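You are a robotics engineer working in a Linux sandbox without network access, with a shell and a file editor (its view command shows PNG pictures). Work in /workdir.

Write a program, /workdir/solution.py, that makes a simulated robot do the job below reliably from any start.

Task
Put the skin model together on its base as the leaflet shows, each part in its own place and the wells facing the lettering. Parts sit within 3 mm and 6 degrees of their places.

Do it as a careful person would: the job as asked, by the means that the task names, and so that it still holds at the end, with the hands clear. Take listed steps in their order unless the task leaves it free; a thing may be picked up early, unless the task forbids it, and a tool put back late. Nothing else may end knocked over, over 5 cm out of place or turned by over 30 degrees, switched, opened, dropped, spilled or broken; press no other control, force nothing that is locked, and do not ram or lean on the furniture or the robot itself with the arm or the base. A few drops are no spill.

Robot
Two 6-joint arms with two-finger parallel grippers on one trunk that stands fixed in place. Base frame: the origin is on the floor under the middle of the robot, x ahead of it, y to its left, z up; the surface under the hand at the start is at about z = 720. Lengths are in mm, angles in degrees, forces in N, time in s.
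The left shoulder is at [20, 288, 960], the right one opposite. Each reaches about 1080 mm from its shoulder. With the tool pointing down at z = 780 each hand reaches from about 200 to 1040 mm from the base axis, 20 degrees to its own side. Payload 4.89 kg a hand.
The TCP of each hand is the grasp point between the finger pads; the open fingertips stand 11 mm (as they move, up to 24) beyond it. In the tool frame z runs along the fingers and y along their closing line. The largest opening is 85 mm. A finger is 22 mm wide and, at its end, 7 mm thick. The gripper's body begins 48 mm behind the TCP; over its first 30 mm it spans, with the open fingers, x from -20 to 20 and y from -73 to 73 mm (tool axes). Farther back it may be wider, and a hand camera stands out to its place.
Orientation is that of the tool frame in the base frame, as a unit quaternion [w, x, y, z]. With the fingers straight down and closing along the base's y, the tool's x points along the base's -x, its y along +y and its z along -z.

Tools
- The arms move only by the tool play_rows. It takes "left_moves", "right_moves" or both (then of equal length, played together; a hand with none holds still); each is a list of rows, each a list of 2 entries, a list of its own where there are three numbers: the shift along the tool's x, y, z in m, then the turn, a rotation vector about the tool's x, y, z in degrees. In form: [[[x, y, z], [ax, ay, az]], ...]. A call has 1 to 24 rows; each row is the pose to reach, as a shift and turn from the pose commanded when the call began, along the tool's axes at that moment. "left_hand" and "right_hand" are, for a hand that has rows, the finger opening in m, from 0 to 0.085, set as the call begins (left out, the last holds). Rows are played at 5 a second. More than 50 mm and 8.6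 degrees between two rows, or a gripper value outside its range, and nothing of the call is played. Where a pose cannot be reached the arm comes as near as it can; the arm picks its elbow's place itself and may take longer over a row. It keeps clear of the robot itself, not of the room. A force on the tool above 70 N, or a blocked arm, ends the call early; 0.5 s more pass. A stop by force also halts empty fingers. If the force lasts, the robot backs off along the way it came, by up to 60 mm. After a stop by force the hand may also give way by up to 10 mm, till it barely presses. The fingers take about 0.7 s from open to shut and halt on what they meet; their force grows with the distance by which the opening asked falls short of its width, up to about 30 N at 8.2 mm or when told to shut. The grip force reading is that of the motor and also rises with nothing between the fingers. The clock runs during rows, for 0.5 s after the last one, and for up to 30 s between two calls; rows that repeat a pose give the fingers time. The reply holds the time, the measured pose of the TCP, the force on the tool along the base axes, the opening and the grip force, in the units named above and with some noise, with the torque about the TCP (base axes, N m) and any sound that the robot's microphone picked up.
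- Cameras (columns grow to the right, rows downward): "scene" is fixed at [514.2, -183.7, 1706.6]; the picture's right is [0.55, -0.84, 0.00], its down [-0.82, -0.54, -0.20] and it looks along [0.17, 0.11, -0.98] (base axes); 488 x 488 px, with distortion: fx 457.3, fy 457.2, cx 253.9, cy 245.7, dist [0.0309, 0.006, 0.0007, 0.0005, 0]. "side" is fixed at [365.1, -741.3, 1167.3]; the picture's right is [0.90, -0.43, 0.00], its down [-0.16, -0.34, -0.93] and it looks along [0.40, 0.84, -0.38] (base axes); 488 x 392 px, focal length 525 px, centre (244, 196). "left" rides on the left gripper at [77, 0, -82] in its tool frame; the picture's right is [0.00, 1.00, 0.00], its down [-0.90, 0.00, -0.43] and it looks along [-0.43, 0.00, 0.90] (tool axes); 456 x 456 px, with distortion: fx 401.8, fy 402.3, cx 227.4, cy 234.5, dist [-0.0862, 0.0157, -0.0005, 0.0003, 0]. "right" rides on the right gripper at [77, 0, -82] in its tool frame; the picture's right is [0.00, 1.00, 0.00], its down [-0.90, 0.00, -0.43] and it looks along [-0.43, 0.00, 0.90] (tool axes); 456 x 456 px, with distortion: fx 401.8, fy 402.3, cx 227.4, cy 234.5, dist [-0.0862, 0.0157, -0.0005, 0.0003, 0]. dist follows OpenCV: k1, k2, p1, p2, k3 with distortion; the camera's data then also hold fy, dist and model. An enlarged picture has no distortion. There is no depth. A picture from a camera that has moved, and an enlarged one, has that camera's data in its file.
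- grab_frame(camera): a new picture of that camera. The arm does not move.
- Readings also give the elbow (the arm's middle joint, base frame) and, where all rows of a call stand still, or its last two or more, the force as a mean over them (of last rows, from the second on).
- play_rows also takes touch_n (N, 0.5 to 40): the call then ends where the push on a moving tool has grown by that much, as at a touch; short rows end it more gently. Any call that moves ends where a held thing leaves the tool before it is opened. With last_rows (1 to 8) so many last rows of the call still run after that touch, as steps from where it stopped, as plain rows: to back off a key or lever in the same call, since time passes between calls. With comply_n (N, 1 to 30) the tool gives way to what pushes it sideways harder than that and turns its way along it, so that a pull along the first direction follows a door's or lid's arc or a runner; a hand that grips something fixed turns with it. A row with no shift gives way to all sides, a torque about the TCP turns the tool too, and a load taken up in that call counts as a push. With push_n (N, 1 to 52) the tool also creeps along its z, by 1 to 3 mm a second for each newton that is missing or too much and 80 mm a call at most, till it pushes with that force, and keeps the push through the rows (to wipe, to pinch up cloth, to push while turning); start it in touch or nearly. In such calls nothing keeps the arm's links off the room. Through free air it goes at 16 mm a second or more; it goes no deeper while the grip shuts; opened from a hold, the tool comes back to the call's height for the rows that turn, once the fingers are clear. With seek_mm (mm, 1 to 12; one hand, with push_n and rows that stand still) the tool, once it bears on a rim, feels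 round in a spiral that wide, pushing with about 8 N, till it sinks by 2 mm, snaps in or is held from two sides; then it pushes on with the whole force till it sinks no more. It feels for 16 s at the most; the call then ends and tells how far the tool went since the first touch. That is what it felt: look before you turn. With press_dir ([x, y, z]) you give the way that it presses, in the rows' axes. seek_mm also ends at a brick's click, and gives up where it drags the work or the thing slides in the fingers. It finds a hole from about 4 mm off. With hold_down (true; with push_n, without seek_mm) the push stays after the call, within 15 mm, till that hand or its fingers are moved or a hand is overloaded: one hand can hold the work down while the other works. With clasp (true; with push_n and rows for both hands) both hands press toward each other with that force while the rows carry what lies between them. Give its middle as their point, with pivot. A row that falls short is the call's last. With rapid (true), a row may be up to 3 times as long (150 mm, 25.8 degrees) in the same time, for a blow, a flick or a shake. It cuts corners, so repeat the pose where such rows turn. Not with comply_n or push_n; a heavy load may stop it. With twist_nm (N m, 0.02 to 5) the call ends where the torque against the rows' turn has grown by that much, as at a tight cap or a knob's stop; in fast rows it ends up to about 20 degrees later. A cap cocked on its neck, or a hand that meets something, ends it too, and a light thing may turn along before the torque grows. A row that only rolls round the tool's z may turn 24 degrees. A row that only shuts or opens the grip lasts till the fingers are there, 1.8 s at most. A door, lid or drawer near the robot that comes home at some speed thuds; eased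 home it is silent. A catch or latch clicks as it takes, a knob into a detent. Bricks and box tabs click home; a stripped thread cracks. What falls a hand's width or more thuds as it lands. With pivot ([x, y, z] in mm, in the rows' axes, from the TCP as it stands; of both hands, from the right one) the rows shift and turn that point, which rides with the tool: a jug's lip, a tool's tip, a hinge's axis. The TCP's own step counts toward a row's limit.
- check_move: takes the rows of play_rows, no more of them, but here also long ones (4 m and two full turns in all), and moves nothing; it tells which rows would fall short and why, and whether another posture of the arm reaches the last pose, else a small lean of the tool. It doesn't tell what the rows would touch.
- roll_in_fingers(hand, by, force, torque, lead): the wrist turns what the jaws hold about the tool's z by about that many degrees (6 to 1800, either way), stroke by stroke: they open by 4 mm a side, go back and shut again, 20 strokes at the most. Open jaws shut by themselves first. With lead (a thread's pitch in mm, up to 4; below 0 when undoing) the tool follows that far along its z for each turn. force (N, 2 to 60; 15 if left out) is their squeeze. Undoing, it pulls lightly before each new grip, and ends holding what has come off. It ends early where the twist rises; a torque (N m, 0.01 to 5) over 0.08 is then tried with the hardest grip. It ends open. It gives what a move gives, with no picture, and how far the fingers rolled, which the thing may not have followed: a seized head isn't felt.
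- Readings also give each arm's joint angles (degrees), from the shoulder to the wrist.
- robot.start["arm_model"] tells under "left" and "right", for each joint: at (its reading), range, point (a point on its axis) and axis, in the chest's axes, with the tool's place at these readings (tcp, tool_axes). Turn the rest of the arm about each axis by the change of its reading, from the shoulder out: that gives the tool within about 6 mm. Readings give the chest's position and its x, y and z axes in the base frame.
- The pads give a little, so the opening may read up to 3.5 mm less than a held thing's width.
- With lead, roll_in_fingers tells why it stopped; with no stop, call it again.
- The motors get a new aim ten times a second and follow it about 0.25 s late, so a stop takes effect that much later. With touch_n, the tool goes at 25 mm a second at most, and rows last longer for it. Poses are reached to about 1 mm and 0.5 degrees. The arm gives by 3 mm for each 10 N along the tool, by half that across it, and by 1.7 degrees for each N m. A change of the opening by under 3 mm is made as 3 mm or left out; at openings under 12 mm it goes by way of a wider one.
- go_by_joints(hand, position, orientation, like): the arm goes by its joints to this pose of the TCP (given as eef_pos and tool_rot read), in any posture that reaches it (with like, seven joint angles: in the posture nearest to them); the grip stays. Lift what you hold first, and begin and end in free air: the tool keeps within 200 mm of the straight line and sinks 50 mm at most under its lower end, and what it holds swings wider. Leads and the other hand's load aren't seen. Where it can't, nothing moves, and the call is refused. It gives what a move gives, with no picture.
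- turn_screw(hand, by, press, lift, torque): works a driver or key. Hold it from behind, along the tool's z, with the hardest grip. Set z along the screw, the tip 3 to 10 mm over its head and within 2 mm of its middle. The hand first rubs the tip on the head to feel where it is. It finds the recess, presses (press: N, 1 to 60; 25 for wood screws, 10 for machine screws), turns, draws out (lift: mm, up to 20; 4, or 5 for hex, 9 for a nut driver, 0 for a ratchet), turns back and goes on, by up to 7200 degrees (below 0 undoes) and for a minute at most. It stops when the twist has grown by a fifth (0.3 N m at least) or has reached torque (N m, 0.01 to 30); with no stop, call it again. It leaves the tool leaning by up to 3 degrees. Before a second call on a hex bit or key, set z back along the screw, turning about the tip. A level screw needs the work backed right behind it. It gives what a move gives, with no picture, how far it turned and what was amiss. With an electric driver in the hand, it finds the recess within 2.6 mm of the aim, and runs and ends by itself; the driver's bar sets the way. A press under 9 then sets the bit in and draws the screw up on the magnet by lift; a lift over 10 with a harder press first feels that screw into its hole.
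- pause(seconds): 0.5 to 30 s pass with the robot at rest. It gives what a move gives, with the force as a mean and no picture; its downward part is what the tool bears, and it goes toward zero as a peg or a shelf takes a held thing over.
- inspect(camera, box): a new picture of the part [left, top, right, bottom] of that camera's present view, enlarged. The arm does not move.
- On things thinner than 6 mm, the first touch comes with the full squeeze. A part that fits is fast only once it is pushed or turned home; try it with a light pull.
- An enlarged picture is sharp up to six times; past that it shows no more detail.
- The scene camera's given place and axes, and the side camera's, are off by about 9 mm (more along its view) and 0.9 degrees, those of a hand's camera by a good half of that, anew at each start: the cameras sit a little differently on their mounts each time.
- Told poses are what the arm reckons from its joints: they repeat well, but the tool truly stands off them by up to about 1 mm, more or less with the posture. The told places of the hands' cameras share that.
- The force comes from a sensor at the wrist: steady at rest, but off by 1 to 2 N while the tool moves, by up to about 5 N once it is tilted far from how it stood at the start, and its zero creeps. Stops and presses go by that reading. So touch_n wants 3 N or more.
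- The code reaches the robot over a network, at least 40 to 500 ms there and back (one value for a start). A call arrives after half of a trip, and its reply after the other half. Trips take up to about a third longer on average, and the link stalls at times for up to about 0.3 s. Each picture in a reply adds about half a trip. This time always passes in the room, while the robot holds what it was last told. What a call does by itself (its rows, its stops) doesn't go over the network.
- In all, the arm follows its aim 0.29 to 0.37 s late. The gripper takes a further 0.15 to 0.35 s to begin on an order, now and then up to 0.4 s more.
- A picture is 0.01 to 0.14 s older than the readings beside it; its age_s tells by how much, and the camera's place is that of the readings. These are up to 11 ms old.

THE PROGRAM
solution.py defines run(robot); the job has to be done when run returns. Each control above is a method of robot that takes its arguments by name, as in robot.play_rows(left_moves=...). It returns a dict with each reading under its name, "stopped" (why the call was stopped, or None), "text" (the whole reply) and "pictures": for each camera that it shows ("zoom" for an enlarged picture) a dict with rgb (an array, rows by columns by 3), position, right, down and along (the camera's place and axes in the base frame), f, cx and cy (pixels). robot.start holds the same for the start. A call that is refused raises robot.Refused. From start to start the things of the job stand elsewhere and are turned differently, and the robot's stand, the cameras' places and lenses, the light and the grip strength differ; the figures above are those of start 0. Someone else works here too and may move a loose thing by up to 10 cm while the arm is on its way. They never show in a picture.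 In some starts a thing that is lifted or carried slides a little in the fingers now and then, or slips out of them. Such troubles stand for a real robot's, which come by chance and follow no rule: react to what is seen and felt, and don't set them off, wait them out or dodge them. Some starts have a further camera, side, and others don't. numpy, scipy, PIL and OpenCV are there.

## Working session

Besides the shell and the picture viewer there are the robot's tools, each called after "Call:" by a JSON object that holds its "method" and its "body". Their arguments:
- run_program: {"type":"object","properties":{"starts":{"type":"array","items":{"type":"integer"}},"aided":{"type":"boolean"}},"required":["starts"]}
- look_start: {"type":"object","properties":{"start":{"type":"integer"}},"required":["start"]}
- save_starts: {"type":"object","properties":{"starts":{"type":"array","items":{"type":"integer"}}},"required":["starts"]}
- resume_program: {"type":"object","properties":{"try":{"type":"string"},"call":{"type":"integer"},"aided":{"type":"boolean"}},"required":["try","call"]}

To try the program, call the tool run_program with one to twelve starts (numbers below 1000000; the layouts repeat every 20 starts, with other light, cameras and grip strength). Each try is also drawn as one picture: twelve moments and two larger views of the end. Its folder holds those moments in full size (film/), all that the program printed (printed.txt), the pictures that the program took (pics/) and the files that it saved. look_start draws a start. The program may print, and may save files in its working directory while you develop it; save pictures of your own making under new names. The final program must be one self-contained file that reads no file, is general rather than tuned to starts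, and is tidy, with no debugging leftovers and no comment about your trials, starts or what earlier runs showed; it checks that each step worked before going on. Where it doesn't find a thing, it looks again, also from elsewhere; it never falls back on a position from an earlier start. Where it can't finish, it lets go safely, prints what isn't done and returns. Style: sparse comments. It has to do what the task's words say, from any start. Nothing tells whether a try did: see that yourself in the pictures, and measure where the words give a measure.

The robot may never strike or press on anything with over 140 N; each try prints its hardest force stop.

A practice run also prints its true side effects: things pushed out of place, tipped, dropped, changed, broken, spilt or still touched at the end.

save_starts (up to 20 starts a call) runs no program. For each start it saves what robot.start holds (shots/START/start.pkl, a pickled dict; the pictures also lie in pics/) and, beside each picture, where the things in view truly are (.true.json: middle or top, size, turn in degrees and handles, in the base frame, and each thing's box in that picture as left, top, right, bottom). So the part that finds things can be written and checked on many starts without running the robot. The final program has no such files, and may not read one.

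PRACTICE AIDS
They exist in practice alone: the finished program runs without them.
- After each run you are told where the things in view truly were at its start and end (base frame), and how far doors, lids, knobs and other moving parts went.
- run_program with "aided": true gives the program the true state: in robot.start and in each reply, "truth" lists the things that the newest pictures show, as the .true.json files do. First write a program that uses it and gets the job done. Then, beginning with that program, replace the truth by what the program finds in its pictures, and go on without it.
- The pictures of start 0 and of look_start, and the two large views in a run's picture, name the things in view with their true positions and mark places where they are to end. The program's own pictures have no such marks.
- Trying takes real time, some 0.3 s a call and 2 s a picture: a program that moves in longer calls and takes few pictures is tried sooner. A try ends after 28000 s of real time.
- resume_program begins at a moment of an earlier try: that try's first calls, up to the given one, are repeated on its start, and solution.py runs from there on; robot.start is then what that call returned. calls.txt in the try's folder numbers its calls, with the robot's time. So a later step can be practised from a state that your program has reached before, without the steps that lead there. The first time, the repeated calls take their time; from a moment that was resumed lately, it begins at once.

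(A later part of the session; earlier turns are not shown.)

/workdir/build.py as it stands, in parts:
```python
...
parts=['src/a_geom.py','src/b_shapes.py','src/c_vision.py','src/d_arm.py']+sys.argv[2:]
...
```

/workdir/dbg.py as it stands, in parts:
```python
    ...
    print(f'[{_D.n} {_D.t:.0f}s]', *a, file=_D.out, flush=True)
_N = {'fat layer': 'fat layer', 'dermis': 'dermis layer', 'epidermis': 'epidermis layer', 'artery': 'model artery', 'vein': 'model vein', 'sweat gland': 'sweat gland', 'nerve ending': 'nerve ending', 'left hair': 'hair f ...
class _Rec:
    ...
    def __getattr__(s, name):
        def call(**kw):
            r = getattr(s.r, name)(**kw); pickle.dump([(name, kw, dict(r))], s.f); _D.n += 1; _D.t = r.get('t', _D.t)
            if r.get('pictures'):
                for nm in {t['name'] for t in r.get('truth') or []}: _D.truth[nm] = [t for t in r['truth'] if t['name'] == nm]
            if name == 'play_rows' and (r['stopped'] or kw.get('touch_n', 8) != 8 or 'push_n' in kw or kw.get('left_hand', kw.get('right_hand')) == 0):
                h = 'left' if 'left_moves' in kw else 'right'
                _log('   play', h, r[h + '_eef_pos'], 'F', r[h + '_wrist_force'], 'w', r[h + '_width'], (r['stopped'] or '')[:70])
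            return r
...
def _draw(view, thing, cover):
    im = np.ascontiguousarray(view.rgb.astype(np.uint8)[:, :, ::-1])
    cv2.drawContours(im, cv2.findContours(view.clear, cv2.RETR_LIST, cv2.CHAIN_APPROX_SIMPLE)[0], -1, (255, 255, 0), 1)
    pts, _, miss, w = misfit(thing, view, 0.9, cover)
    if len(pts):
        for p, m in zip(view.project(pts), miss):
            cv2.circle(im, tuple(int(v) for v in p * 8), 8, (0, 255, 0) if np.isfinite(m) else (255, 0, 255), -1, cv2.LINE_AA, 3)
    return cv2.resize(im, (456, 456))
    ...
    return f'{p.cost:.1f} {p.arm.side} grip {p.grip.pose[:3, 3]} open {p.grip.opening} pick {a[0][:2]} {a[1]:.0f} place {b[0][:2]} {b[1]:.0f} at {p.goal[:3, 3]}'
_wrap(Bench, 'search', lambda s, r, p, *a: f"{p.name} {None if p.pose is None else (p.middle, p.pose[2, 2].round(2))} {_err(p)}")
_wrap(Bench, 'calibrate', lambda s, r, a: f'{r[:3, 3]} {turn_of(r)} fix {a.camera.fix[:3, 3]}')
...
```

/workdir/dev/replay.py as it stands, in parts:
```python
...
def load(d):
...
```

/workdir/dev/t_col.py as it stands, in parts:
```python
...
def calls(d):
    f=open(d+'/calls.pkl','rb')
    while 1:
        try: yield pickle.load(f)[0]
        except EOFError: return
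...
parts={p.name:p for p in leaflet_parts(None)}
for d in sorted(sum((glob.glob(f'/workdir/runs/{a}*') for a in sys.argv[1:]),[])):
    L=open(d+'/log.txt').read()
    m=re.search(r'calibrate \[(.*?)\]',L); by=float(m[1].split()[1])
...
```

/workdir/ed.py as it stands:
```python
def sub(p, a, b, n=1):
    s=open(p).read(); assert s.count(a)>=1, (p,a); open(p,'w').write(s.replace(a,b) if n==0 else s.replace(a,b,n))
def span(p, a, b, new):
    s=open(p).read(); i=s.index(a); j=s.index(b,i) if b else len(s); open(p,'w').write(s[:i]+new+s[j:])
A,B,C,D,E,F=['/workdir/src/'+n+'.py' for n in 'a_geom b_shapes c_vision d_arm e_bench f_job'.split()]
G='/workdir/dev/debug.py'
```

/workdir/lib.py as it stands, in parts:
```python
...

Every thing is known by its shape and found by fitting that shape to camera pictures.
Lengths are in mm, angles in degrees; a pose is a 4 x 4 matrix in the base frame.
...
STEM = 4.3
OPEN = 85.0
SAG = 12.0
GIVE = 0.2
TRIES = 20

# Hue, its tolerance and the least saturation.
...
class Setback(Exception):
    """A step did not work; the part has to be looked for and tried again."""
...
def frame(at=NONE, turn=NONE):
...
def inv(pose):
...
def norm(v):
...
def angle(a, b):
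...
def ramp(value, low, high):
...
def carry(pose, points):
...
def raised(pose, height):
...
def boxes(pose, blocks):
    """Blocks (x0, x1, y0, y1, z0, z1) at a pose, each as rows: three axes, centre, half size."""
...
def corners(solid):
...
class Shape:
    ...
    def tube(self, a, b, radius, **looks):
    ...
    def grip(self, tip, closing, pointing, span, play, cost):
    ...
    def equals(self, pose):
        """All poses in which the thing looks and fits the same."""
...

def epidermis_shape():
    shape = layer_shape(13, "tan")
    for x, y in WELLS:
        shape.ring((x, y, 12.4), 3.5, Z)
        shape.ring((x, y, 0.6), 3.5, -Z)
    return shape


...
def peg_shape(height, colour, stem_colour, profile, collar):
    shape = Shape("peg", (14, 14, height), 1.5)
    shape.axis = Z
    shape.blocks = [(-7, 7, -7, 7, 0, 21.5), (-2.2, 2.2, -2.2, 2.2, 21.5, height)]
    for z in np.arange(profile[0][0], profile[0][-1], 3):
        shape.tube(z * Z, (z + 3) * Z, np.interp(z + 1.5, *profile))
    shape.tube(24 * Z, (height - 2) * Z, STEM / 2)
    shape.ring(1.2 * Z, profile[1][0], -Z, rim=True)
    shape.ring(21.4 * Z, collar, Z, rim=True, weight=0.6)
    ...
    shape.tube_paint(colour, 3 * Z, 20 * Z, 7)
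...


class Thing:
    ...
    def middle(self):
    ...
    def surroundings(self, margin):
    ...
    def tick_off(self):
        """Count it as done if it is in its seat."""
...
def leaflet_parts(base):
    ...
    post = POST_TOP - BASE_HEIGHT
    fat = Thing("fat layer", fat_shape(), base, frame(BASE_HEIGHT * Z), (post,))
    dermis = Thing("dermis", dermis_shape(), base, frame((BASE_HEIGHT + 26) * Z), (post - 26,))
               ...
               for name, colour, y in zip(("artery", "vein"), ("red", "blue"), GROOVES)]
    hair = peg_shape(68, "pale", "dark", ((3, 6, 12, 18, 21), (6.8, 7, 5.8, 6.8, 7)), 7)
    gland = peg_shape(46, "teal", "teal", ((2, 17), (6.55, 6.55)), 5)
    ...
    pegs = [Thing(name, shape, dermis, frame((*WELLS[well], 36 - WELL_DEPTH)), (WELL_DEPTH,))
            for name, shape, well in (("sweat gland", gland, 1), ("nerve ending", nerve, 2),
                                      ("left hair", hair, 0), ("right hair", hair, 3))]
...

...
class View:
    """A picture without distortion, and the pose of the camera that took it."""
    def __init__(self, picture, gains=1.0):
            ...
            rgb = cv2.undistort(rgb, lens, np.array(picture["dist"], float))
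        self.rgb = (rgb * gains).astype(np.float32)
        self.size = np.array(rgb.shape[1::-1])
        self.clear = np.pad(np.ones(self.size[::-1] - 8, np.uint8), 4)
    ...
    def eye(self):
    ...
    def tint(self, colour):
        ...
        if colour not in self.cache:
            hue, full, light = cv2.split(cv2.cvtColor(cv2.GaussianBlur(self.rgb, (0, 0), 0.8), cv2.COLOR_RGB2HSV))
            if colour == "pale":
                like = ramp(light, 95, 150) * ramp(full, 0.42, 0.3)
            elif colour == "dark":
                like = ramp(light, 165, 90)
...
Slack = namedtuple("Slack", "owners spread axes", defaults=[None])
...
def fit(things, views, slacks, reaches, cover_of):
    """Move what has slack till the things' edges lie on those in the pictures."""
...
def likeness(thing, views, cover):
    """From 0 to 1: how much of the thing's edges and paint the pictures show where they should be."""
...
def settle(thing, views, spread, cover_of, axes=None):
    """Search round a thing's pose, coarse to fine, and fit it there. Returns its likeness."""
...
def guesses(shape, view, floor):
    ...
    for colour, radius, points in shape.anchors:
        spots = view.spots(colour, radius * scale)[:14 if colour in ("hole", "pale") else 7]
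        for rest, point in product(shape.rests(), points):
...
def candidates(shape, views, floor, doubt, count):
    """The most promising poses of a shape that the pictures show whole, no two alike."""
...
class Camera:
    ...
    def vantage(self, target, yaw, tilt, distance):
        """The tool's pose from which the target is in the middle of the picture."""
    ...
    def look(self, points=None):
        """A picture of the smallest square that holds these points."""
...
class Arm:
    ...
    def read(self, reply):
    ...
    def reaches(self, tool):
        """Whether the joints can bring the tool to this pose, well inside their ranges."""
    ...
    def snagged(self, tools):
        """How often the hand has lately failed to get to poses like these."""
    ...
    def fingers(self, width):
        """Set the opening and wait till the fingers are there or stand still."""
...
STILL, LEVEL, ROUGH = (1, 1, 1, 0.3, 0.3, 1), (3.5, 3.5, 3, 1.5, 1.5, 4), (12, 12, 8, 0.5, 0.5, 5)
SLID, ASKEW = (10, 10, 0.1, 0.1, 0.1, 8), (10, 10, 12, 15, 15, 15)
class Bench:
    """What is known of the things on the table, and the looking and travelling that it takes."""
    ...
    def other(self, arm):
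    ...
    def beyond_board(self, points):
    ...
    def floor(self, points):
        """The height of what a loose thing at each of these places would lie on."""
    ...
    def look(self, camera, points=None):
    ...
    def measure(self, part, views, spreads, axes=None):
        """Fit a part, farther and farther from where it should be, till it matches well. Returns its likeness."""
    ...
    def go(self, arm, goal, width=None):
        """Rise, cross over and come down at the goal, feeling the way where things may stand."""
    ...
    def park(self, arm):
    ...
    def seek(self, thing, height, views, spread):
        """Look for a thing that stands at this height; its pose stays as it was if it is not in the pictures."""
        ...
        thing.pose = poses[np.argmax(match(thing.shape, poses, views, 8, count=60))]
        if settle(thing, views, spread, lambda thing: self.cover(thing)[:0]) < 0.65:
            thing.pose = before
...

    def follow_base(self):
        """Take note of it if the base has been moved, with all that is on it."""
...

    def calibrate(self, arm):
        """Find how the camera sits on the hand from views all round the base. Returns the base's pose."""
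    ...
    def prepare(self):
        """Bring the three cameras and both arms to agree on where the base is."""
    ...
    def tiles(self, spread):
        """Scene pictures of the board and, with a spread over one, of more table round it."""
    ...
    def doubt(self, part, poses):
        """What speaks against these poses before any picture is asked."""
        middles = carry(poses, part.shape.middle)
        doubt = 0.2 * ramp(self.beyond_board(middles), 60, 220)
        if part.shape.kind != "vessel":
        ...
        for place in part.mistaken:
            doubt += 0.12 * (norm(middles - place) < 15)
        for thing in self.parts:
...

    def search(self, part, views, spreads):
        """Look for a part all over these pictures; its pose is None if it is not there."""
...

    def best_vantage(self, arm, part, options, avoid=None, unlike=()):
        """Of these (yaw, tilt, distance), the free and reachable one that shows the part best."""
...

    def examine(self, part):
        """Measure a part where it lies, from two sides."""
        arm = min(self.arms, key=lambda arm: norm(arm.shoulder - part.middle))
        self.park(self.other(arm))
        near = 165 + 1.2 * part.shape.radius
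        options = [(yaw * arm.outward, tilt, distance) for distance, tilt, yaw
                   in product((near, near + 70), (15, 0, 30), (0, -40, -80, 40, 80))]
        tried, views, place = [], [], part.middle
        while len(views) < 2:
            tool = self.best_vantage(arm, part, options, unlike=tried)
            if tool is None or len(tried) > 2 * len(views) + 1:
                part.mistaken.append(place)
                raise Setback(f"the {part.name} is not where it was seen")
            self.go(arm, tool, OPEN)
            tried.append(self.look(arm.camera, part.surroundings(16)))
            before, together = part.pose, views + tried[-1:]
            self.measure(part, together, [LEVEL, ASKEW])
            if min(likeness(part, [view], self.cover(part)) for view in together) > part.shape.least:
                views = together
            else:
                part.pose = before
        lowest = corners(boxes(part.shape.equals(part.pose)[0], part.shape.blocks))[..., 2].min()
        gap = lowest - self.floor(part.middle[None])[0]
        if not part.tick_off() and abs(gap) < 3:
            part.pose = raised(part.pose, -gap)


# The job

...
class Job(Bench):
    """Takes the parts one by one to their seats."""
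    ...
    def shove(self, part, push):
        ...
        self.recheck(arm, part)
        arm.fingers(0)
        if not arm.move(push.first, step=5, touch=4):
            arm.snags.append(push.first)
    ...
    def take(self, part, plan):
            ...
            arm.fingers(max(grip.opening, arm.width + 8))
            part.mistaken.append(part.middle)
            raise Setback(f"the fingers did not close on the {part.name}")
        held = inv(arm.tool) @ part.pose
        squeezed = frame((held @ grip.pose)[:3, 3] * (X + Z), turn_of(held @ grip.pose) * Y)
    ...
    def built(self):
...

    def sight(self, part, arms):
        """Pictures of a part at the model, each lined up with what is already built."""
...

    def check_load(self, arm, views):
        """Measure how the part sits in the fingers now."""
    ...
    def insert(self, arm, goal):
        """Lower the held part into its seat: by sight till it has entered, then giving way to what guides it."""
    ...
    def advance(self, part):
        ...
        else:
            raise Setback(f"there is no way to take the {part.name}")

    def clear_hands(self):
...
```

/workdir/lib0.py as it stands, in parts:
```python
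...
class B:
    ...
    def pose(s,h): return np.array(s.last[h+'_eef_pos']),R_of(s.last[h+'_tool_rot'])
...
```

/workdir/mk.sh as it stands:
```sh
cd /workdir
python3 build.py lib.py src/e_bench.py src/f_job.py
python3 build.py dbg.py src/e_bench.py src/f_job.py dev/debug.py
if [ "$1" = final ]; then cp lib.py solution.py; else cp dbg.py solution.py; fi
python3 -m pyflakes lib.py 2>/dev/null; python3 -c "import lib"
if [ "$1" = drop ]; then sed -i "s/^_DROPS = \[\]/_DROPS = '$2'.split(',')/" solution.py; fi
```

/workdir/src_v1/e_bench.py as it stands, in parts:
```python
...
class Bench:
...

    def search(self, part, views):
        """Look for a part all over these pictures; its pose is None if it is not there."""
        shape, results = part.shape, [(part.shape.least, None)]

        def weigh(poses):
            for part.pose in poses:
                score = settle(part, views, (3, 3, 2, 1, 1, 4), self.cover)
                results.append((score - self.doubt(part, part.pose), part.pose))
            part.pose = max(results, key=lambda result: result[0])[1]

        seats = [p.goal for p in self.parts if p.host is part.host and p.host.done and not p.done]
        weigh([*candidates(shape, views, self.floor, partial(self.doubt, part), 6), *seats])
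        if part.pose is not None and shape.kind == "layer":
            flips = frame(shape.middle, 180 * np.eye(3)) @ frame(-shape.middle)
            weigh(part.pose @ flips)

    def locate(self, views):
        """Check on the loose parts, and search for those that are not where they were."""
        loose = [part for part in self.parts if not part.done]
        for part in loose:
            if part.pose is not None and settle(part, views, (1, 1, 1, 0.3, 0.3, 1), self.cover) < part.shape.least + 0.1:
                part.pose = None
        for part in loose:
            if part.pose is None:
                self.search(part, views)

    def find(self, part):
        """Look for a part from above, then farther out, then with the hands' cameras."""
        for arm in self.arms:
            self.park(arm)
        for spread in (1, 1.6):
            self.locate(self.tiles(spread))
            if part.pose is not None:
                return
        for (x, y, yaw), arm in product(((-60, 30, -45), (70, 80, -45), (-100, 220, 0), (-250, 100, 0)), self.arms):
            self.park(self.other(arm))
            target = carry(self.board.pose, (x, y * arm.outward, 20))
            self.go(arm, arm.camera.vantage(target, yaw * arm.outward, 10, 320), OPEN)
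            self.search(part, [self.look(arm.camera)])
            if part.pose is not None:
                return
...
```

```bash
cd /workdir && cat > /tmp/e4.py <<'E'
from ed import *
sub(A,"GIVE = 0.2\n","GIVE = 0.2\nSURE = 0.72\n")
sub(E,"self.cover(thing)[:0]) < 0.65:","self.cover(thing)[:0]) < 0.62:")
span(E,"    def follow_base(","    def calibrate",'''    def carry_along(self):
        """What is on the base goes with it."""
        for part in self.parts:
            if part.done:
                part.pose = part.goal

''')
sub(E,"doubt = 0.2 * ramp(self.beyond_board(middles), 60, 220)","doubt = (0.1 if part.lost else 0.2) * ramp(self.beyond_board(middles), 60, 220)")
sub(E,"doubt += 0.12 * (norm(middles - place) < 15)","doubt += 0.12 * (norm(middles - place) < 25)")
span(E,"    def search(","    def best_vantage",'''    def search(self, part, views):
        """Look for a part all over these pictures. Returns its likeness; its pose is None if it is not there."""
        shape, results = part.shape, [(0, None)]

        def weigh(poses):
            for part.pose in poses:
                score = self.measure(part, views, [LEVEL, ASKEW] if part.lost else [LEVEL])
                if score > shape.least:
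                    results.append((score - self.doubt(part, part.pose), part.pose))
            score, part.pose = max(results, key=lambda result: result[0])
            return score

        known = [p.goal for p in self.parts if p.host is part.host and p.host.done and not p.done]
        known += [] if part.pose is None else [part.pose]
        best = weigh([*candidates(shape, views, self.floor, partial(self.doubt, part), 6 + 4 * part.lost), *known])
        if part.pose is not None and shape.kind == "layer":
            best = weigh(part.pose @ frame(shape.middle, 180 * np.eye(3)) @ frame(-shape.middle))
        return best

    def locate(self, views):
        """Check on the loose parts, and search for those that are not where they were."""
        loose = [part for part in self.parts if not part.done and not part.lost]
        for part in loose:
            if part.pose is not None and self.measure(part, views, [STILL]) < part.shape.least + 0.1:
                part.pose = None
        for part in loose:
            if part.pose is None and self.search(part, views) < part.shape.least:
                part.pose = None

    def outlooks(self):
        """Pictures of the table: from above, then farther out, then by the hands' cameras."""
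        views = self.tiles(1)
        self.locate(views)
        yield views
        yield self.tiles(1.6)
        for arm in self.arms:
            for x, y, yaw in ((-60, 30, -45), (70, 80, -45), (40, 300, -45), (-170, 250, 0), (-330, 100, -90)):
                target = carry(self.board.pose, (x, y * arm.outward, 20))
                tool = arm.camera.vantage(target, yaw * arm.outward, 10, 320)
                if arm.reaches(tool) and not arm.snagged(tool):
                    self.go(arm, tool, OPEN)
                    yield [self.look(arm.camera)]
            self.park(arm)

    def find(self, part):
        """Look for a part till a find is convincing; after each mistake it has to be more so."""
        if self.base.lost:
            self.seek(self.base, self.base.pose[2, 3], [self.look(self.scene, self.base.surroundings(110))], SLID)
            self.carry_along()
            self.base.lost = False
        part.pose, part.lost, results = None, True, []
        for views in self.outlooks():
            results.append((self.search(part, views), part.pose))
            score, part.pose = max(results, key=lambda result: result[0])
            if score > part.shape.least + 0.06 * (1 + len(part.mistaken)):
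                break
        if part.pose is None:
            raise Setback(f"the {part.name} is not to be seen")

''')
span(E,"    def examine(",None,'''    def examine(self, part):
        """Measure a part where it lies, from two sides that both show it clearly."""
        arm = min(self.arms, key=lambda arm: norm(arm.shoulder - part.middle))
        self.park(self.other(arm))
        near = 165 + 1.2 * part.shape.radius
        options = [(yaw * arm.outward, tilt, distance) for distance, tilt, yaw
                   in product((near, near + 70), (15, 0, 30), (0, -40, -80, 40, 80))]
        tried, views, place = [], [], part.middle
        while len(views) < 2:
            tool = self.best_vantage(arm, part, options, unlike=tried)
            if tool is None or len(tried) > 2 * len(views) + 1:
                part.mistaken.append(place)
                raise Setback(f"the {part.name} is not where it was seen")
            self.go(arm, tool, OPEN)
            before, view = part.pose, self.look(arm.camera, part.surroundings(16))
            if self.measure(part, [*views, view], [LEVEL, ASKEW]) < part.shape.least + 0.2 and not views:
                view = self.look(arm.camera, part.surroundings(70))
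                self.search(part, [view])
            tried.append(view)
            if part.pose is not None and all(likeness(part, [v], self.cover(part)) > SURE for v in (*views, view)):
                views.append(view)
            else:
                part.pose = before
        lowest = corners(boxes(part.shape.equals(part.pose)[0], part.shape.blocks))[..., 2].min()
        gap = lowest - self.floor(part.middle[None])[0]
        if not part.tick_off() and abs(gap) < 3:
            part.pose = raised(part.pose, -gap)
''')
span(F,"    def sight(","    def check_load",'''    def sight(self, part, arms, again=2):
        """Pictures of a part at the model, each lined up with what is already built."""
        points = np.concatenate([part.surroundings(8), corners(boxes(part.goal, [(-30, 30, -35, 35, 0, 30)]))])
        views = [self.look(arm.camera, points) for arm in arms]
        for arm, view in zip(arms, views):
            owners = [view]
            if arm.load:
                part.pose = arm.tool @ arm.in_hand
                owners.append(part)
            slack = Slack(owners, (0.6, 0.6, 0.6, 0.12, 0.12, 0.12), view.pose)
            wide = part.solid + np.outer((0, 0, 0, 0, 3), X + Y + Z)
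            fit(self.built(), [view], [slack], (2, 1.2, 0.8), lambda thing: np.concatenate([self.cover(thing), wide]))
        top = copy([thing for thing in self.built() if thing.shape.axis is None][-1])
        cover = np.concatenate([wide] + [thing.solid for thing in self.built() if thing.shape is not top.shape])
        before, score = top.pose, likeness(top, views, cover)
        best = settle(top, views, SLID, lambda thing: cover)
        if score > max(0.4, best - 0.12):
            return views
        if best < SURE or not again:
            self.base.lost = True
            raise Setback("the model is no longer where it was")
        self.base.pose = top.pose @ inv(before) @ self.base.pose
        self.carry_along()
        return self.sight(part, arms, again - 1)

''')
sub(F,"        arm.fingers(0)\n        if not -min","        arm.fingers(max(0, grip.span - 14))\n        if not -min")
sub(F,'''        else:
            raise Setback(f"there is no way''','''        else:
            part.mistaken.append(part.middle)
            raise Setback(f"there is no way''')
sub(C,'''            hue, full, light = cv2.split(cv2.cvtColor(cv2.GaussianBlur(self.rgb, (0, 0), 0.8), cv2.COLOR_RGB2HSV))
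            if colour == "pale":
                like = ramp(light, 95, 150) * ramp(full, 0.42, 0.3)
''','''            smooth = cv2.GaussianBlur(self.rgb, (0, 0), 0.8)
            hue, full, light = cv2.split(cv2.cvtColor(smooth, cv2.COLOR_RGB2HSV))
            if colour == "pale":
                like = ramp(light, 95, 150) * ramp(full, 0.42, 0.3)
            elif colour == "cream":
                like = ramp(light, 70, 120) * ramp(full, 0.34, 0.24) * ramp(smooth[..., 0] / (light + 1), 0.92, 0.97)
''')
sub(C,"        self.rgb = (rgb * gains).astype(np.float32)\n","        self.rgb = (rgb * gains ** ramp(rgb.max(axis=2, keepdims=True), 255.0, 235.0)).astype(np.float32)\n")
sub(C,'colour in ("hole", "pale")','colour in ("hole", "cream")')
sub(B,'peg_shape(68, "pale", "dark"','peg_shape(68, "cream", "dark"')
sub(B,"shape.tube(24 * Z, (height - 2) * Z, STEM / 2)","shape.tube(24 * Z, (height - 2) * Z, STEM / 2, weight=min(1, 25 / (height - 26)))")
sub(G,"view.rgb.astype(np.uint8)","view.rgb.clip(0,255).astype(np.uint8)")
sub(G,'''f"{p.name} {None if''','''f"{p.name} {r:.2f} {None if''')
sub(G," or kw.get('left_hand', kw.get('right_hand')) == 0)"," or kw.get('left_hand', kw.get('right_hand')) in (0, 0.042))")
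E
PYTHONPATH=. python3 /tmp/e4.py && sh mk.sh && cat > dev/t_search.py <<'E'
"""Offline: search in the scene tiles of recorded aided runs."""
import sys,pickle,glob,re,time; sys.path.insert(0,'/workdir')
from lib import *
np.set_printoptions(precision=2,suppress=True,linewidth=200)
N={'fat layer':'fat layer','dermis':'dermis layer','epidermis':'epidermis layer','artery':'model artery','vein':'model vein','sweat gland':'sweat gland','nerve ending':'nerve ending'}
def calls(d):
    f=open(d+'/calls.pkl','rb')
    while 1:
        try: yield pickle.load(f)[0]
        except Exception: return
class End(Exception): pass
class Rep:
    Refused=End
    def __init__(s,g): s.g=g; s.start=next(g)[2]; s.n=0
    def __getattr__(s,name):
        def call(**kw):
            c=next(s.g); s.n+=1; assert c[0]==name,(s.n,c[0],name); s.last=c[2]; return c[2]
        return call
import lib
for d in sorted(sum((glob.glob(f'/workdir/runs/{a}*') for a in sys.argv[1:]),[])):
    g=calls(d); R=Rep(g); J=Job(R); out=[]
    s0=Bench.search
    def s1(self,p,v): r=s0(self,p,v); out.append(f'{p.name[:4]} {r:.2f}'); return r
    Bench.search=s1; J.prepare(); Bench.search=s0
    print(d[-7:],' '.join(out),J.scene.gains,flush=True)
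    L=open(d+'/log.txt').read(); want={}
    for m in re.finditer(r'\[(\d+) \d+s\] search ([a-z ]+?) [\d(N]',L):
        if int(m[1])>50: want[int(m[1])]=m[2]
    buf=[]; seen=set()
    for i,c in enumerate(g,R.n+1):
        buf=(buf+[c])[-6:]
        if i in want and all(b[1].get('camera')=='scene' for b in buf):
            views=[View(b[2]['pictures']['zoom'],J.scene.gains) for b in buf]
            for v in views: v.pose=v.told@J.scene.fix
            T=list({(t['name'],tuple(t['centre'])):t for b in buf for t in b[2]['truth']}.values())
            k=[p.name for p in J.parts].index(want[i]); p=J.parts[k]
            for j,q in enumerate(J.parts):
                if j<k: q.pose=q.goal; q.done=True
            p.done=False; p.lost=True; p.pose=None; t0=time.time(); r=J.search(p,views)
            ts=[t for t in T if t['name']==N.get(p.name,'hair follicle')]
            key=(p.name,tuple(tuple(t['centre']) for t in ts),buf[0][1]['box'][2]-buf[0][1]['box'][0])
            if key in seen: continue
            seen.add(key)
            if p.pose is None or not ts: print('  ',i,p.name,'%.2f'%r,'none' if ts else 'hidden',[t['centre'] for t in ts]); continue
            t=min(ts,key=lambda t:norm(p.middle-t['centre'])); e=norm(p.middle-t['centre'])
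            print('  ',i,p.name,'%.2f err %.0f tilt %.0f/%d'%(r,e,angle(p.pose[:3,2],Z),t['tilt']),t['centre'] if e>8 else '',flush=True)
E
python3 dev/t_search.py 018 019_start7[23] > /tmp/a.txt 2>&1 & python3 dev/t_search.py 019_start7[4568] > /tmp/b.txt 2>&1; wait; cat /tmp/a.txt /tmp/b.txt
```

```text
start62 fat  0.98 arte 0.94 vein 0.94 derm 0.93 swea 0.80 nerv 0.89 left 0.85 righ 0.85 epid 0.86 [0.97 0.97 1.07]
   188 dermis 0.67 err 343 tilt 92/0 [484.0, 42.0, 738.0]
   194 dermis 0.88 err 2 tilt 0/0 
   295 nerve ending 0.89 err 0 tilt 1/0 
   376 right hair 0.90 err 1 tilt 0/0 
start69 fat  0.99 arte 0.96 vein 0.94 derm 0.98 swea 0.78 nerv 0.84 left 0.88 righ 0.86 epid 0.95 [0.97 0.98 1.05]
   62 fat layer 0.99 err 2 tilt 0/0 
   286 left hair 0.82 err 0 tilt 93/90 
   325 left hair 0.83 err 1 tilt 90/90 
start72 fat  0.98 arte 0.91 vein 0.96 derm 0.98 swea 0.79 nerv 0.90 left 0.84 righ 0.82 epid 0.87 [0.98 0.98 1.05]
   237 left hair 0.86 err 3 tilt 0/0 
start73 fat  0.99 arte 0.94 vein 0.94 derm 0.97 swea 0.82 nerv 0.90 left 0.85 righ 0.80 epid 0.93 [0.96 0.99 1.05]
   180 sweat gland 0.81 err 2 tilt 1/0 
   232 nerve ending 0.76 err 4 tilt 94/90 
   270 sweat gland 0.69 err 4 tilt 0/0 
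   346 nerve ending 0.78 err 3 tilt 90/90 
start74 fat  0.94 arte 0.97 vein 0.96 derm 0.98 swea 0.80 nerv 0.84 left 0.85 righ 0.80 epid 0.96 [0.95 0.99 1.07]
   180 sweat gland 0.85 err 2 tilt 92/90 
   307 left hair 0.80 err 2 tilt 90/90 
   413 right hair 0.80 err 4 tilt 92/85 
start75 fat  0.98 arte 0.92 vein 0.93 derm 0.98 swea 0.77 nerv 0.89 left 0.86 righ 0.82 epid 0.95 [0.93 0.99 1.1 ]
   183 sweat gland 0.72 err 1 tilt 0/0 
   238 nerve ending 0.85 err 1 tilt 90/90 
   320 left hair 0.83 err 2 tilt 0/0 
   387 right hair 0.89 err 4 tilt 1/0 
   453 epidermis 0.96 err 3 tilt 0/0 
start76 fat  0.97 arte 0.92 vein 0.94 derm 0.98 swea 0.82 nerv 0.85 left 0.86 righ 0.84 epid 0.92 [0.99 0.99 1.02]
   177 sweat gland 0.00 none [[436.0, 172.0, 727.0]]
   183 sweat gland 0.70 err 1 tilt 91/90 
   255 nerve ending 0.75 err 1 tilt 90/90 
   337 left hair 0.93 err 25 tilt 1/0 [677.0, 179.0, 784.0]
   375 nerve ending 0.77 err 2 tilt 2/0 
   409 sweat gland 0.74 err 1 tilt 1/0 
   476 sweat gland 0.75 err 1 tilt 0/0 
   500 sweat gland 0.76 err 2 tilt 87/90 
   551 sweat gland 0.00 none [[377.0, 290.0, 727.0]]
   557 sweat gland 0.69 err 14 tilt 25/90 [377.0, 290.0, 727.0]
   584 sweat gland 0.00 none [[370.0, 286.0, 727.0]]
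   590 sweat gland 0.59 err 19 tilt 6/90 [370.0, 286.0, 727.0]
start78 fat  0.93 arte 0.97 vein 0.98 derm 0.97 swea 0.76 nerv 0.80 left 0.84 righ 0.82 epid 0.99 [0.95 0.98 1.08]
   237 left hair 0.81 err 38 tilt 0/0 [683.0, 82.0, 822.0]
   288 right hair 0.75 err 4 tilt 87/90 
```

```bash
cd /workdir && sh mk.sh drop "fat layer,artery,vein,dermis,epidermis" && df -h /workdir | tail -1 && du -sh runs
```

```text
/dev/vda        252G  7.5G   74G  10% /
5.7G	runs
```

Call:
{"method": "run_program", "body": {"starts": [80,81,83,85,87,91], "aided": true}}

```text
start 80: the program ran to its end; ended at 2103 s after 883 calls; force stops 0; side effects: none; picture: runs/020_start80/film.png
truly, at the start (base frame, mm): fat layer middle [870.0, 120.0, 741.0], turned -90.0 degrees; dermis layer middle [900.0, -180.0, 746.0], turned -88.0 degrees; epidermis layer middle [801.0, -10.0, 734.0], turned -90.0 degrees; model artery middle [750.0, 190.0, 742.0], turned -90.0 degrees; model vein middle [750.0, -210.0, 742.0], turned -90.0 degrees; hair follicle middle [660.0, 215.0, 762.0], turned -90.0 degrees; sweat gland middle [663.0, -299.0, 743.0], turned 109.0 degrees; nerve ending middle [653.0, 270.0, 740.0], turned -69.0 degrees; hair follicle middle [660.0, -235.0, 762.0], turned -90.0 degrees; purple toner plug middle [642.0, -377.0, 726.0], turned 90.0 degrees; yellow toner plug middle [642.0, -334.0, 726.0], turned 90.0 degrees; red toner plug middle [642.0, -419.0, 726.0], turned 90.0 degrees; orange toner plug middle [642.0, -462.0, 726.0], turned 90.0 degrees; skin model base middle [705.0, -10.0, 776.0], turned -90.0 degrees; blue toner plug middle [642.0, -504.0, 726.0], turned 90.0 degrees; yellow toner plug middle [702.0, -356.0, 726.0], turned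 90.0 degrees
truly, at the end (base frame, mm): fat layer middle [706.0, -10.0, 763.0], turned -90.0 degrees; dermis layer middle [900.0, -180.0, 746.0], turned -88.0 degrees; epidermis layer middle [801.0, -10.0, 734.0], turned -90.0 degrees; model artery middle [706.0, 6.0, 776.0], turned 91.0 degrees; model vein middle [706.0, -26.0, 776.0], turned -90.0 degrees; hair follicle middle [660.0, 215.0, 762.0], turned -90.0 degrees; sweat gland middle [663.0, -299.0, 743.0], turned 109.0 degrees; nerve ending middle [653.0, 270.0, 740.0], turned -69.0 degrees; hair follicle middle [660.0, -235.0, 762.0], turned -90.0 degrees; orange toner plug middle [642.0, -462.0, 726.0], turned 90.0 degrees; blue toner plug middle [642.0, -504.0, 726.0], turned 90.0 degrees; red toner plug middle [642.0, -419.0, 726.0], turned 90.0 degrees; green toner plug middle [642.0, -547.0, 726.0], turned 90.0 degrees; purple toner plug middle [642.0, -377.0, 726.0], turned 90.0 degrees; yellow toner plug middle [642.0, -334.0, 726.0], turned 90.0 degrees; purple face towel middle [700.0, 426.0, 743.0], its own corners [[628.0, 504.0, 728.0], [622.0, 347.0, 739.0], [764.0, 355.0, 753.0], [716.0, 482.0, 763.0]], 29% lying open
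Setback: test drop of the fat layer.
Setback: test drop of the artery.
Setback: there is no way to take the dermis.
Setback: there is no way to take the dermis.
Setback: there is no way to take the dermis.
Setback: the dermis is not where it was seen.
Setback: the dermis is not where it was seen.
Setback: there is no way to take the dermis.
Setback: there is no way to take the dermis.
Setback: the dermis is not where it was seen.
Setback: there is no way to take the dermis.
Setback: there is no way to take the dermis.
Setback: the dermis is not where it was seen.
Setback: the dermis is not where it was seen.
Setback: there is no way to take the dermis.
Setback: the dermis is not to be seen.
Setback: the dermis is not to be seen.
Setback: the dermis is not where it was seen.
Setback: the dermis is not to be seen.
Setback: the dermis is not to be seen.
Setback: the dermis is not to be seen.
Setback: the dermis is not to be seen.
Not in place: dermis, sweat gland, nerve ending, left hair, right hair, epidermis.

start 81: the program ran to its end; ended at 730 s after 355 calls; force stops 0; side effects: none; picture: runs/020_start81/film.png
truly, at the start (base frame, mm): fat layer middle [858.0, 271.0, 741.0], turned 84.0 degrees; dermis layer middle [870.0, -40.0, 746.0], turned -90.0 degrees; epidermis layer middle [801.0, 90.0, 734.0], turned -90.0 degrees; model artery middle [750.0, 290.0, 742.0], turned -90.0 degrees; model vein middle [750.0, -110.0, 742.0], turned -90.0 degrees; hair follicle middle [660.0, 315.0, 762.0], turned -90.0 degrees; sweat gland middle [667.0, -64.0, 751.0], turned 111.0 degrees; nerve ending middle [657.0, 227.0, 748.0], turned -111.0 degrees; hair follicle middle [660.0, -135.0, 762.0], turned -90.0 degrees; skin model base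 middle [705.0, 90.0, 776.0], turned -90.0 degrees; purple toner plug middle [642.0, -277.0, 726.0], turned 90.0 degrees; red toner plug middle [642.0, -319.0, 726.0], turned 90.0 degrees; purple toner plug middle [702.0, -298.0, 726.0], turned 90.0 degrees; yellow toner plug middle [642.0, -234.0, 726.0], turned 90.0 degrees; yellow toner plug middle [702.0, -256.0, 726.0], turned 90.0 degrees; red toner plug middle [702.0, -340.0, 726.0], turned 90.0 degrees
truly, at the end (base frame, mm): fat layer middle [705.0, 90.0, 763.0], turned -90.0 degrees; dermis layer middle [706.0, 90.0, 794.0], turned -90.0 degrees; epidermis layer middle [705.0, 90.0, 818.0], turned -90.0 degrees; model artery middle [705.0, 106.0, 776.0], turned -90.0 degrees; model vein middle [705.0, 74.0, 776.0], turned -90.0 degrees; hair follicle middle [683.0, 132.0, 822.0], turned -150.0 degrees; sweat gland middle [683.0, 104.0, 811.0], turned 170.0 degrees; nerve ending middle [683.0, 76.0, 808.0], turned -170.0 degrees; hair follicle middle [683.0, 48.0, 822.0], turned -15.0 degrees; green toner plug middle [642.0, -447.0, 726.0], turned 90.0 degrees; blue toner plug middle [642.0, -404.0, 726.0], turned 90.0 degrees; orange toner plug middle [642.0, -362.0, 726.0], turned 90.0 degrees; red toner plug middle [642.0, -319.0, 726.0], turned 90.0 degrees; purple face towel middle [700.0, 526.0, 743.0], its own corners [[628.0, 604.0, 728.0], [622.0, 447.0, 739.0], [764.0, 455.0, 753.0], [716.0, 582.0, 763.0]], 29% lying open; white towel dish middle [700.0, 525.0, 740.0], turned -90.0 degrees; green toner plug middle [702.0, -468.0, 726.0], turned 90.0 degrees
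Setback: test drop of the vein.
The skin model is put together.

start 83: the program ran to its end; ended at 1112 s after 521 calls; force stops 1, the hardest at 70 N; side effects: none; picture: runs/020_start83/film.png
truly, at the start (base frame, mm): fat layer middle [870.0, 120.0, 741.0], turned -90.0 degrees; dermis layer middle [874.0, -180.0, 746.0], turned -92.0 degrees; epidermis layer middle [801.0, -10.0, 734.0], turned -90.0 degrees; model artery middle [750.0, 190.0, 742.0], turned -90.0 degrees; model vein middle [750.0, -210.0, 742.0], turned -90.0 degrees; hair follicle middle [660.0, 215.0, 762.0], turned -90.0 degrees; sweat gland middle [666.0, -161.0, 751.0], turned -122.0 degrees; nerve ending middle [606.0, 288.0, 740.0], turned -168.0 degrees; hair follicle middle [660.0, -235.0, 762.0], turned -90.0 degrees; yellow toner plug middle [642.0, -334.0, 726.0], turned 90.0 degrees; purple toner plug middle [642.0, -377.0, 726.0], turned 90.0 degrees; red toner plug middle [642.0, -419.0, 726.0], turned 90.0 degrees; yellow toner plug middle [702.0, -356.0, 726.0], turned 90.0 degrees; purple toner plug middle [702.0, -398.0, 726.0], turned 90.0 degrees; orange toner plug middle [642.0, -462.0, 726.0], turned 90.0 degrees; red toner plug middle [702.0, -440.0, 726.0], turned 90.0 degrees
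truly, at the end (base frame, mm): fat layer middle [705.0, -10.0, 763.0], turned -90.0 degrees; dermis layer middle [705.0, -10.0, 794.0], turned -90.0 degrees; epidermis layer middle [705.0, -10.0, 818.0], turned -90.0 degrees; model artery middle [706.0, 6.0, 776.0], turned 91.0 degrees; model vein middle [705.0, -26.0, 776.0], turned 90.0 degrees; hair follicle middle [683.0, 32.0, 822.0], turned -150.0 degrees; sweat gland middle [683.0, 5.0, 811.0], turned -83.0 degrees; nerve ending middle [683.0, -24.0, 808.0], turned 132.0 degrees; hair follicle middle [682.0, -52.0, 822.0], turned -57.0 degrees; orange toner plug middle [642.0, -462.0, 726.0], turned 90.0 degrees; blue toner plug middle [642.0, -504.0, 726.0], turned 90.0 degrees; red toner plug middle [642.0, -419.0, 726.0], turned 90.0 degrees; green toner plug middle [642.0, -547.0, 726.0], turned 90.0 degrees; purple toner plug middle [642.0, -377.0, 726.0], turned 90.0 degrees; yellow toner plug middle [642.0, -334.0, 726.0], turned 90.0 degrees; purple face towel middle [700.0, 426.0, 743.0], its own corners [[628.0, 504.0, 728.0], [622.0, 347.0, 739.0], [764.0, 355.0, 753.0], [716.0, 482.0, 763.0]], 29% lying open
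Setback: test drop of the fat layer.
Setback: test drop of the artery.
Setback: test drop of the vein.
Setback: the sweat gland slipped out of the fingers.
Setback: the sweat gland slipped out of the fingers.
Setback: the right hair slipped out of the fingers.
The skin model is put together.

start 85: the program ran to its end; ended at 1774 s after 978 calls; force stops 0; side effects: none; picture: runs/020_start85/film.png
truly, at the start (base frame, mm): fat layer middle [870.0, 170.0, 741.0], turned -90.0 degrees; dermis layer middle [895.0, -99.0, 746.0], turned -84.0 degrees; epidermis layer middle [801.0, 40.0, 734.0], turned -90.0 degrees; model artery middle [750.0, 240.0, 742.0], turned -90.0 degrees; model vein middle [750.0, -160.0, 742.0], turned -90.0 degrees; hair follicle middle [660.0, 265.0, 762.0], turned -90.0 degrees; sweat gland middle [694.0, -126.0, 751.0], turned 119.0 degrees; nerve ending middle [620.0, 190.0, 748.0], turned -56.0 degrees; hair follicle middle [660.0, -185.0, 762.0], turned -90.0 degrees; yellow toner plug middle [642.0, -284.0, 726.0], turned 90.0 degrees; purple toner plug middle [642.0, -327.0, 726.0], turned 90.0 degrees; red toner plug middle [642.0, -369.0, 726.0], turned 90.0 degrees; yellow toner plug middle [702.0, -306.0, 726.0], turned 90.0 degrees; orange toner plug middle [642.0, -412.0, 726.0], turned 90.0 degrees; purple toner plug middle [702.0, -348.0, 726.0], turned 90.0 degrees; red toner plug middle [702.0, -390.0, 726.0], turned 90.0 degrees
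truly, at the end (base frame, mm): fat layer middle [705.0, 40.0, 763.0], turned -90.0 degrees; dermis layer middle [705.0, 40.0, 794.0], turned -90.0 degrees; epidermis layer middle [801.0, 40.0, 734.0], turned -90.0 degrees; model artery middle [705.0, 56.0, 776.0], turned -90.0 degrees; model vein middle [704.0, 25.0, 776.0], turned -90.0 degrees; hair follicle middle [660.0, 265.0, 762.0], turned -90.0 degrees; sweat gland middle [678.0, -150.0, 735.0], turned 145.0 degrees; nerve ending middle [620.0, 190.0, 748.0], turned -56.0 degrees; hair follicle middle [660.0, -185.0, 762.0], turned -90.0 degrees; green toner plug middle [642.0, -497.0, 726.0], turned 90.0 degrees; blue toner plug middle [642.0, -454.0, 726.0], turned 90.0 degrees; orange toner plug middle [642.0, -412.0, 726.0], turned 90.0 degrees; red toner plug middle [642.0, -369.0, 726.0], turned 90.0 degrees; purple toner plug middle [642.0, -327.0, 726.0], turned 90.0 degrees; purple face towel middle [700.0, 476.0, 743.0], its own corners [[628.0, 554.0, 728.0], [622.0, 397.0, 739.0], [764.0, 405.0, 753.0], [716.0, 532.0, 763.0]], 29% lying open; white towel dish middle [700.0, 475.0, 740.0], turned -90.0 degrees
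Setback: test drop of the fat layer.
Setback: test drop of the vein.
Setback: test drop of the dermis.
Setback: there is no way to take the sweat gland.
Setback: there is no way to take the sweat gland.
Setback: there is no way to take the sweat gland.
Setback: there is no way to take the sweat gland.
Setback: there is no way to take the sweat gland.
Setback: there is no way to take the sweat gland.
Setback: there is no way to take the sweat gland.
Setback: the sweat gland is not where it was seen.
Setback: the sweat gland is not where it was seen.
Setback: the sweat gland is not where it was seen.
Setback: there is no way to take the sweat gland.
Setback: the sweat gland is not to be seen.
Setback: the sweat gland is not where it was seen.
Setback: the sweat gland is not where it was seen.
Setback: the sweat gland is not where it was seen.
Setback: the sweat gland is not where it was seen.
Setback: the sweat gland is not where it was seen.
Setback: the sweat gland is not where it was seen.
Setback: there is no way to take the sweat gland.
Setback: the sweat gland is not where it was seen.
Not in place: sweat gland, nerve ending, left hair, right hair, epidermis.

start 87: the program ran to its end; ended at 1417 s after 742 calls; force stops 0; side effects: none; picture: runs/020_start87/film.png
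truly, at the start (base frame, mm): fat layer middle [870.0, 170.0, 741.0], turned -90.0 degrees; dermis layer middle [900.0, -152.0, 746.0], turned -93.0 degrees; epidermis layer middle [801.0, 40.0, 734.0], turned -90.0 degrees; model artery middle [750.0, 240.0, 742.0], turned -90.0 degrees; model vein middle [750.0, -160.0, 742.0], turned -90.0 degrees; hair follicle middle [660.0, 265.0, 762.0], turned -90.0 degrees; sweat gland middle [696.0, -196.0, 751.0], turned -8.0 degrees; nerve ending middle [619.0, 176.0, 748.0], turned 124.0 degrees; hair follicle middle [660.0, -185.0, 762.0], turned -90.0 degrees; yellow toner plug middle [642.0, -284.0, 726.0], turned 90.0 degrees; purple toner plug middle [642.0, -327.0, 726.0], turned 90.0 degrees; yellow toner plug middle [702.0, -306.0, 726.0], turned 90.0 degrees; red toner plug middle [642.0, -369.0, 726.0], turned 90.0 degrees; purple toner plug middle [702.0, -348.0, 726.0], turned 90.0 degrees; orange toner plug middle [642.0, -412.0, 726.0], turned 90.0 degrees; red toner plug middle [702.0, -390.0, 726.0], turned 90.0 degrees
truly, at the end (base frame, mm): fat layer middle [705.0, 40.0, 763.0], turned -90.0 degrees; dermis layer middle [705.0, 40.0, 794.0], turned -90.0 degrees; epidermis layer middle [705.0, 40.0, 818.0], turned -90.0 degrees; model artery middle [706.0, 56.0, 776.0], turned 90.0 degrees; model vein middle [705.0, 24.0, 776.0], turned -90.0 degrees; hair follicle middle [683.0, -2.0, 822.0], turned -167.0 degrees; sweat gland middle [683.0, 55.0, 811.0], turned 76.0 degrees; nerve ending middle [682.0, 26.0, 808.0], turned 40.0 degrees; hair follicle middle [682.0, 83.0, 822.0], turned -40.0 degrees; green toner plug middle [642.0, -497.0, 726.0], turned 90.0 degrees; blue toner plug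 middle [642.0, -454.0, 726.0], turned 90.0 degrees; orange toner plug middle [642.0, -412.0, 726.0], turned 90.0 degrees; red toner plug middle [642.0, -369.0, 726.0], turned 90.0 degrees; purple toner plug middle [642.0, -327.0, 726.0], turned 90.0 degrees; purple face towel middle [700.0, 476.0, 743.0], its own corners [[628.0, 554.0, 728.0], [622.0, 397.0, 739.0], [764.0, 405.0, 753.0], [716.0, 532.0, 763.0]], 29% lying open; white towel dish middle [700.0, 475.0, 740.0], turned -90.0 degrees
Setback: test drop of the fat layer.
Setback: test drop of the artery.
Setback: test drop of the dermis.
Setback: the artery is not where it was seen.
Setback: the left hair slipped out of the fingers.
Setback: the right hair slipped out of the fingers.
Setback: test drop of the epidermis.
The skin model is put together.

start 91: the program ran to its end; ended at 1025 s after 483 calls; force stops 0; side effects: none; picture: runs/020_start91/film.png
truly, at the start (base frame, mm): fat layer middle [859.0, 229.0, 741.0], turned -80.0 degrees; dermis layer middle [870.0, -90.0, 746.0], turned -90.0 degrees; epidermis layer middle [801.0, 40.0, 734.0], turned -90.0 degrees; model artery middle [750.0, 240.0, 742.0], turned -90.0 degrees; model vein middle [750.0, -160.0, 742.0], turned -90.0 degrees; hair follicle middle [660.0, 265.0, 762.0], turned -90.0 degrees; sweat gland middle [699.0, -109.0, 751.0], turned -70.0 degrees; nerve ending middle [583.0, 343.0, 740.0], turned 85.0 degrees; hair follicle middle [660.0, -185.0, 762.0], turned -90.0 degrees; yellow toner plug middle [642.0, -284.0, 726.0], turned 90.0 degrees; purple toner plug middle [642.0, -327.0, 726.0], turned 90.0 degrees; yellow toner plug middle [702.0, -306.0, 726.0], turned 90.0 degrees; red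 toner plug middle [642.0, -369.0, 726.0], turned 90.0 degrees; purple toner plug middle [702.0, -348.0, 726.0], turned 90.0 degrees; red toner plug middle [702.0, -390.0, 726.0], turned 90.0 degrees; orange toner plug middle [642.0, -412.0, 726.0], turned 90.0 degrees
truly, at the end (base frame, mm): fat layer middle [705.0, 40.0, 763.0], turned -90.0 degrees; dermis layer middle [705.0, 40.0, 794.0], turned -90.0 degrees; epidermis layer middle [705.0, 39.0, 818.0], turned -90.0 degrees; model artery middle [706.0, 56.0, 776.0], turned 91.0 degrees; model vein middle [705.0, 24.0, 776.0], turned -90.0 degrees; hair follicle middle [682.0, -2.0, 822.0], turned -147.0 degrees; sweat gland middle [682.0, 54.0, 811.0], turned -7.0 degrees; nerve ending middle [682.0, 26.0, 808.0], turned 26.0 degrees; hair follicle middle [682.0, 81.0, 822.0], turned -34.0 degrees; green toner plug middle [642.0, -497.0, 726.0], turned 90.0 degrees; blue toner plug middle [642.0, -454.0, 726.0], turned 90.0 degrees; orange toner plug middle [642.0, -412.0, 726.0], turned 90.0 degrees; red toner plug middle [642.0, -369.0, 726.0], turned 90.0 degrees; purple toner plug middle [642.0, -327.0, 726.0], turned 90.0 degrees; purple face towel middle [700.0, 476.0, 743.0], its own corners [[628.0, 554.0, 728.0], [622.0, 397.0, 739.0], [764.0, 405.0, 753.0], [716.0, 532.0, 763.0]], 29% lying open; white towel dish middle [700.0, 475.0, 740.0], turned -90.0 degrees
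Setback: test drop of the fat layer.
Setback: test drop of the artery.
Setback: test drop of the vein.
Setback: the dermis slipped out of the fingers.
Setback: test drop of the epidermis.
The skin model is put together.
```

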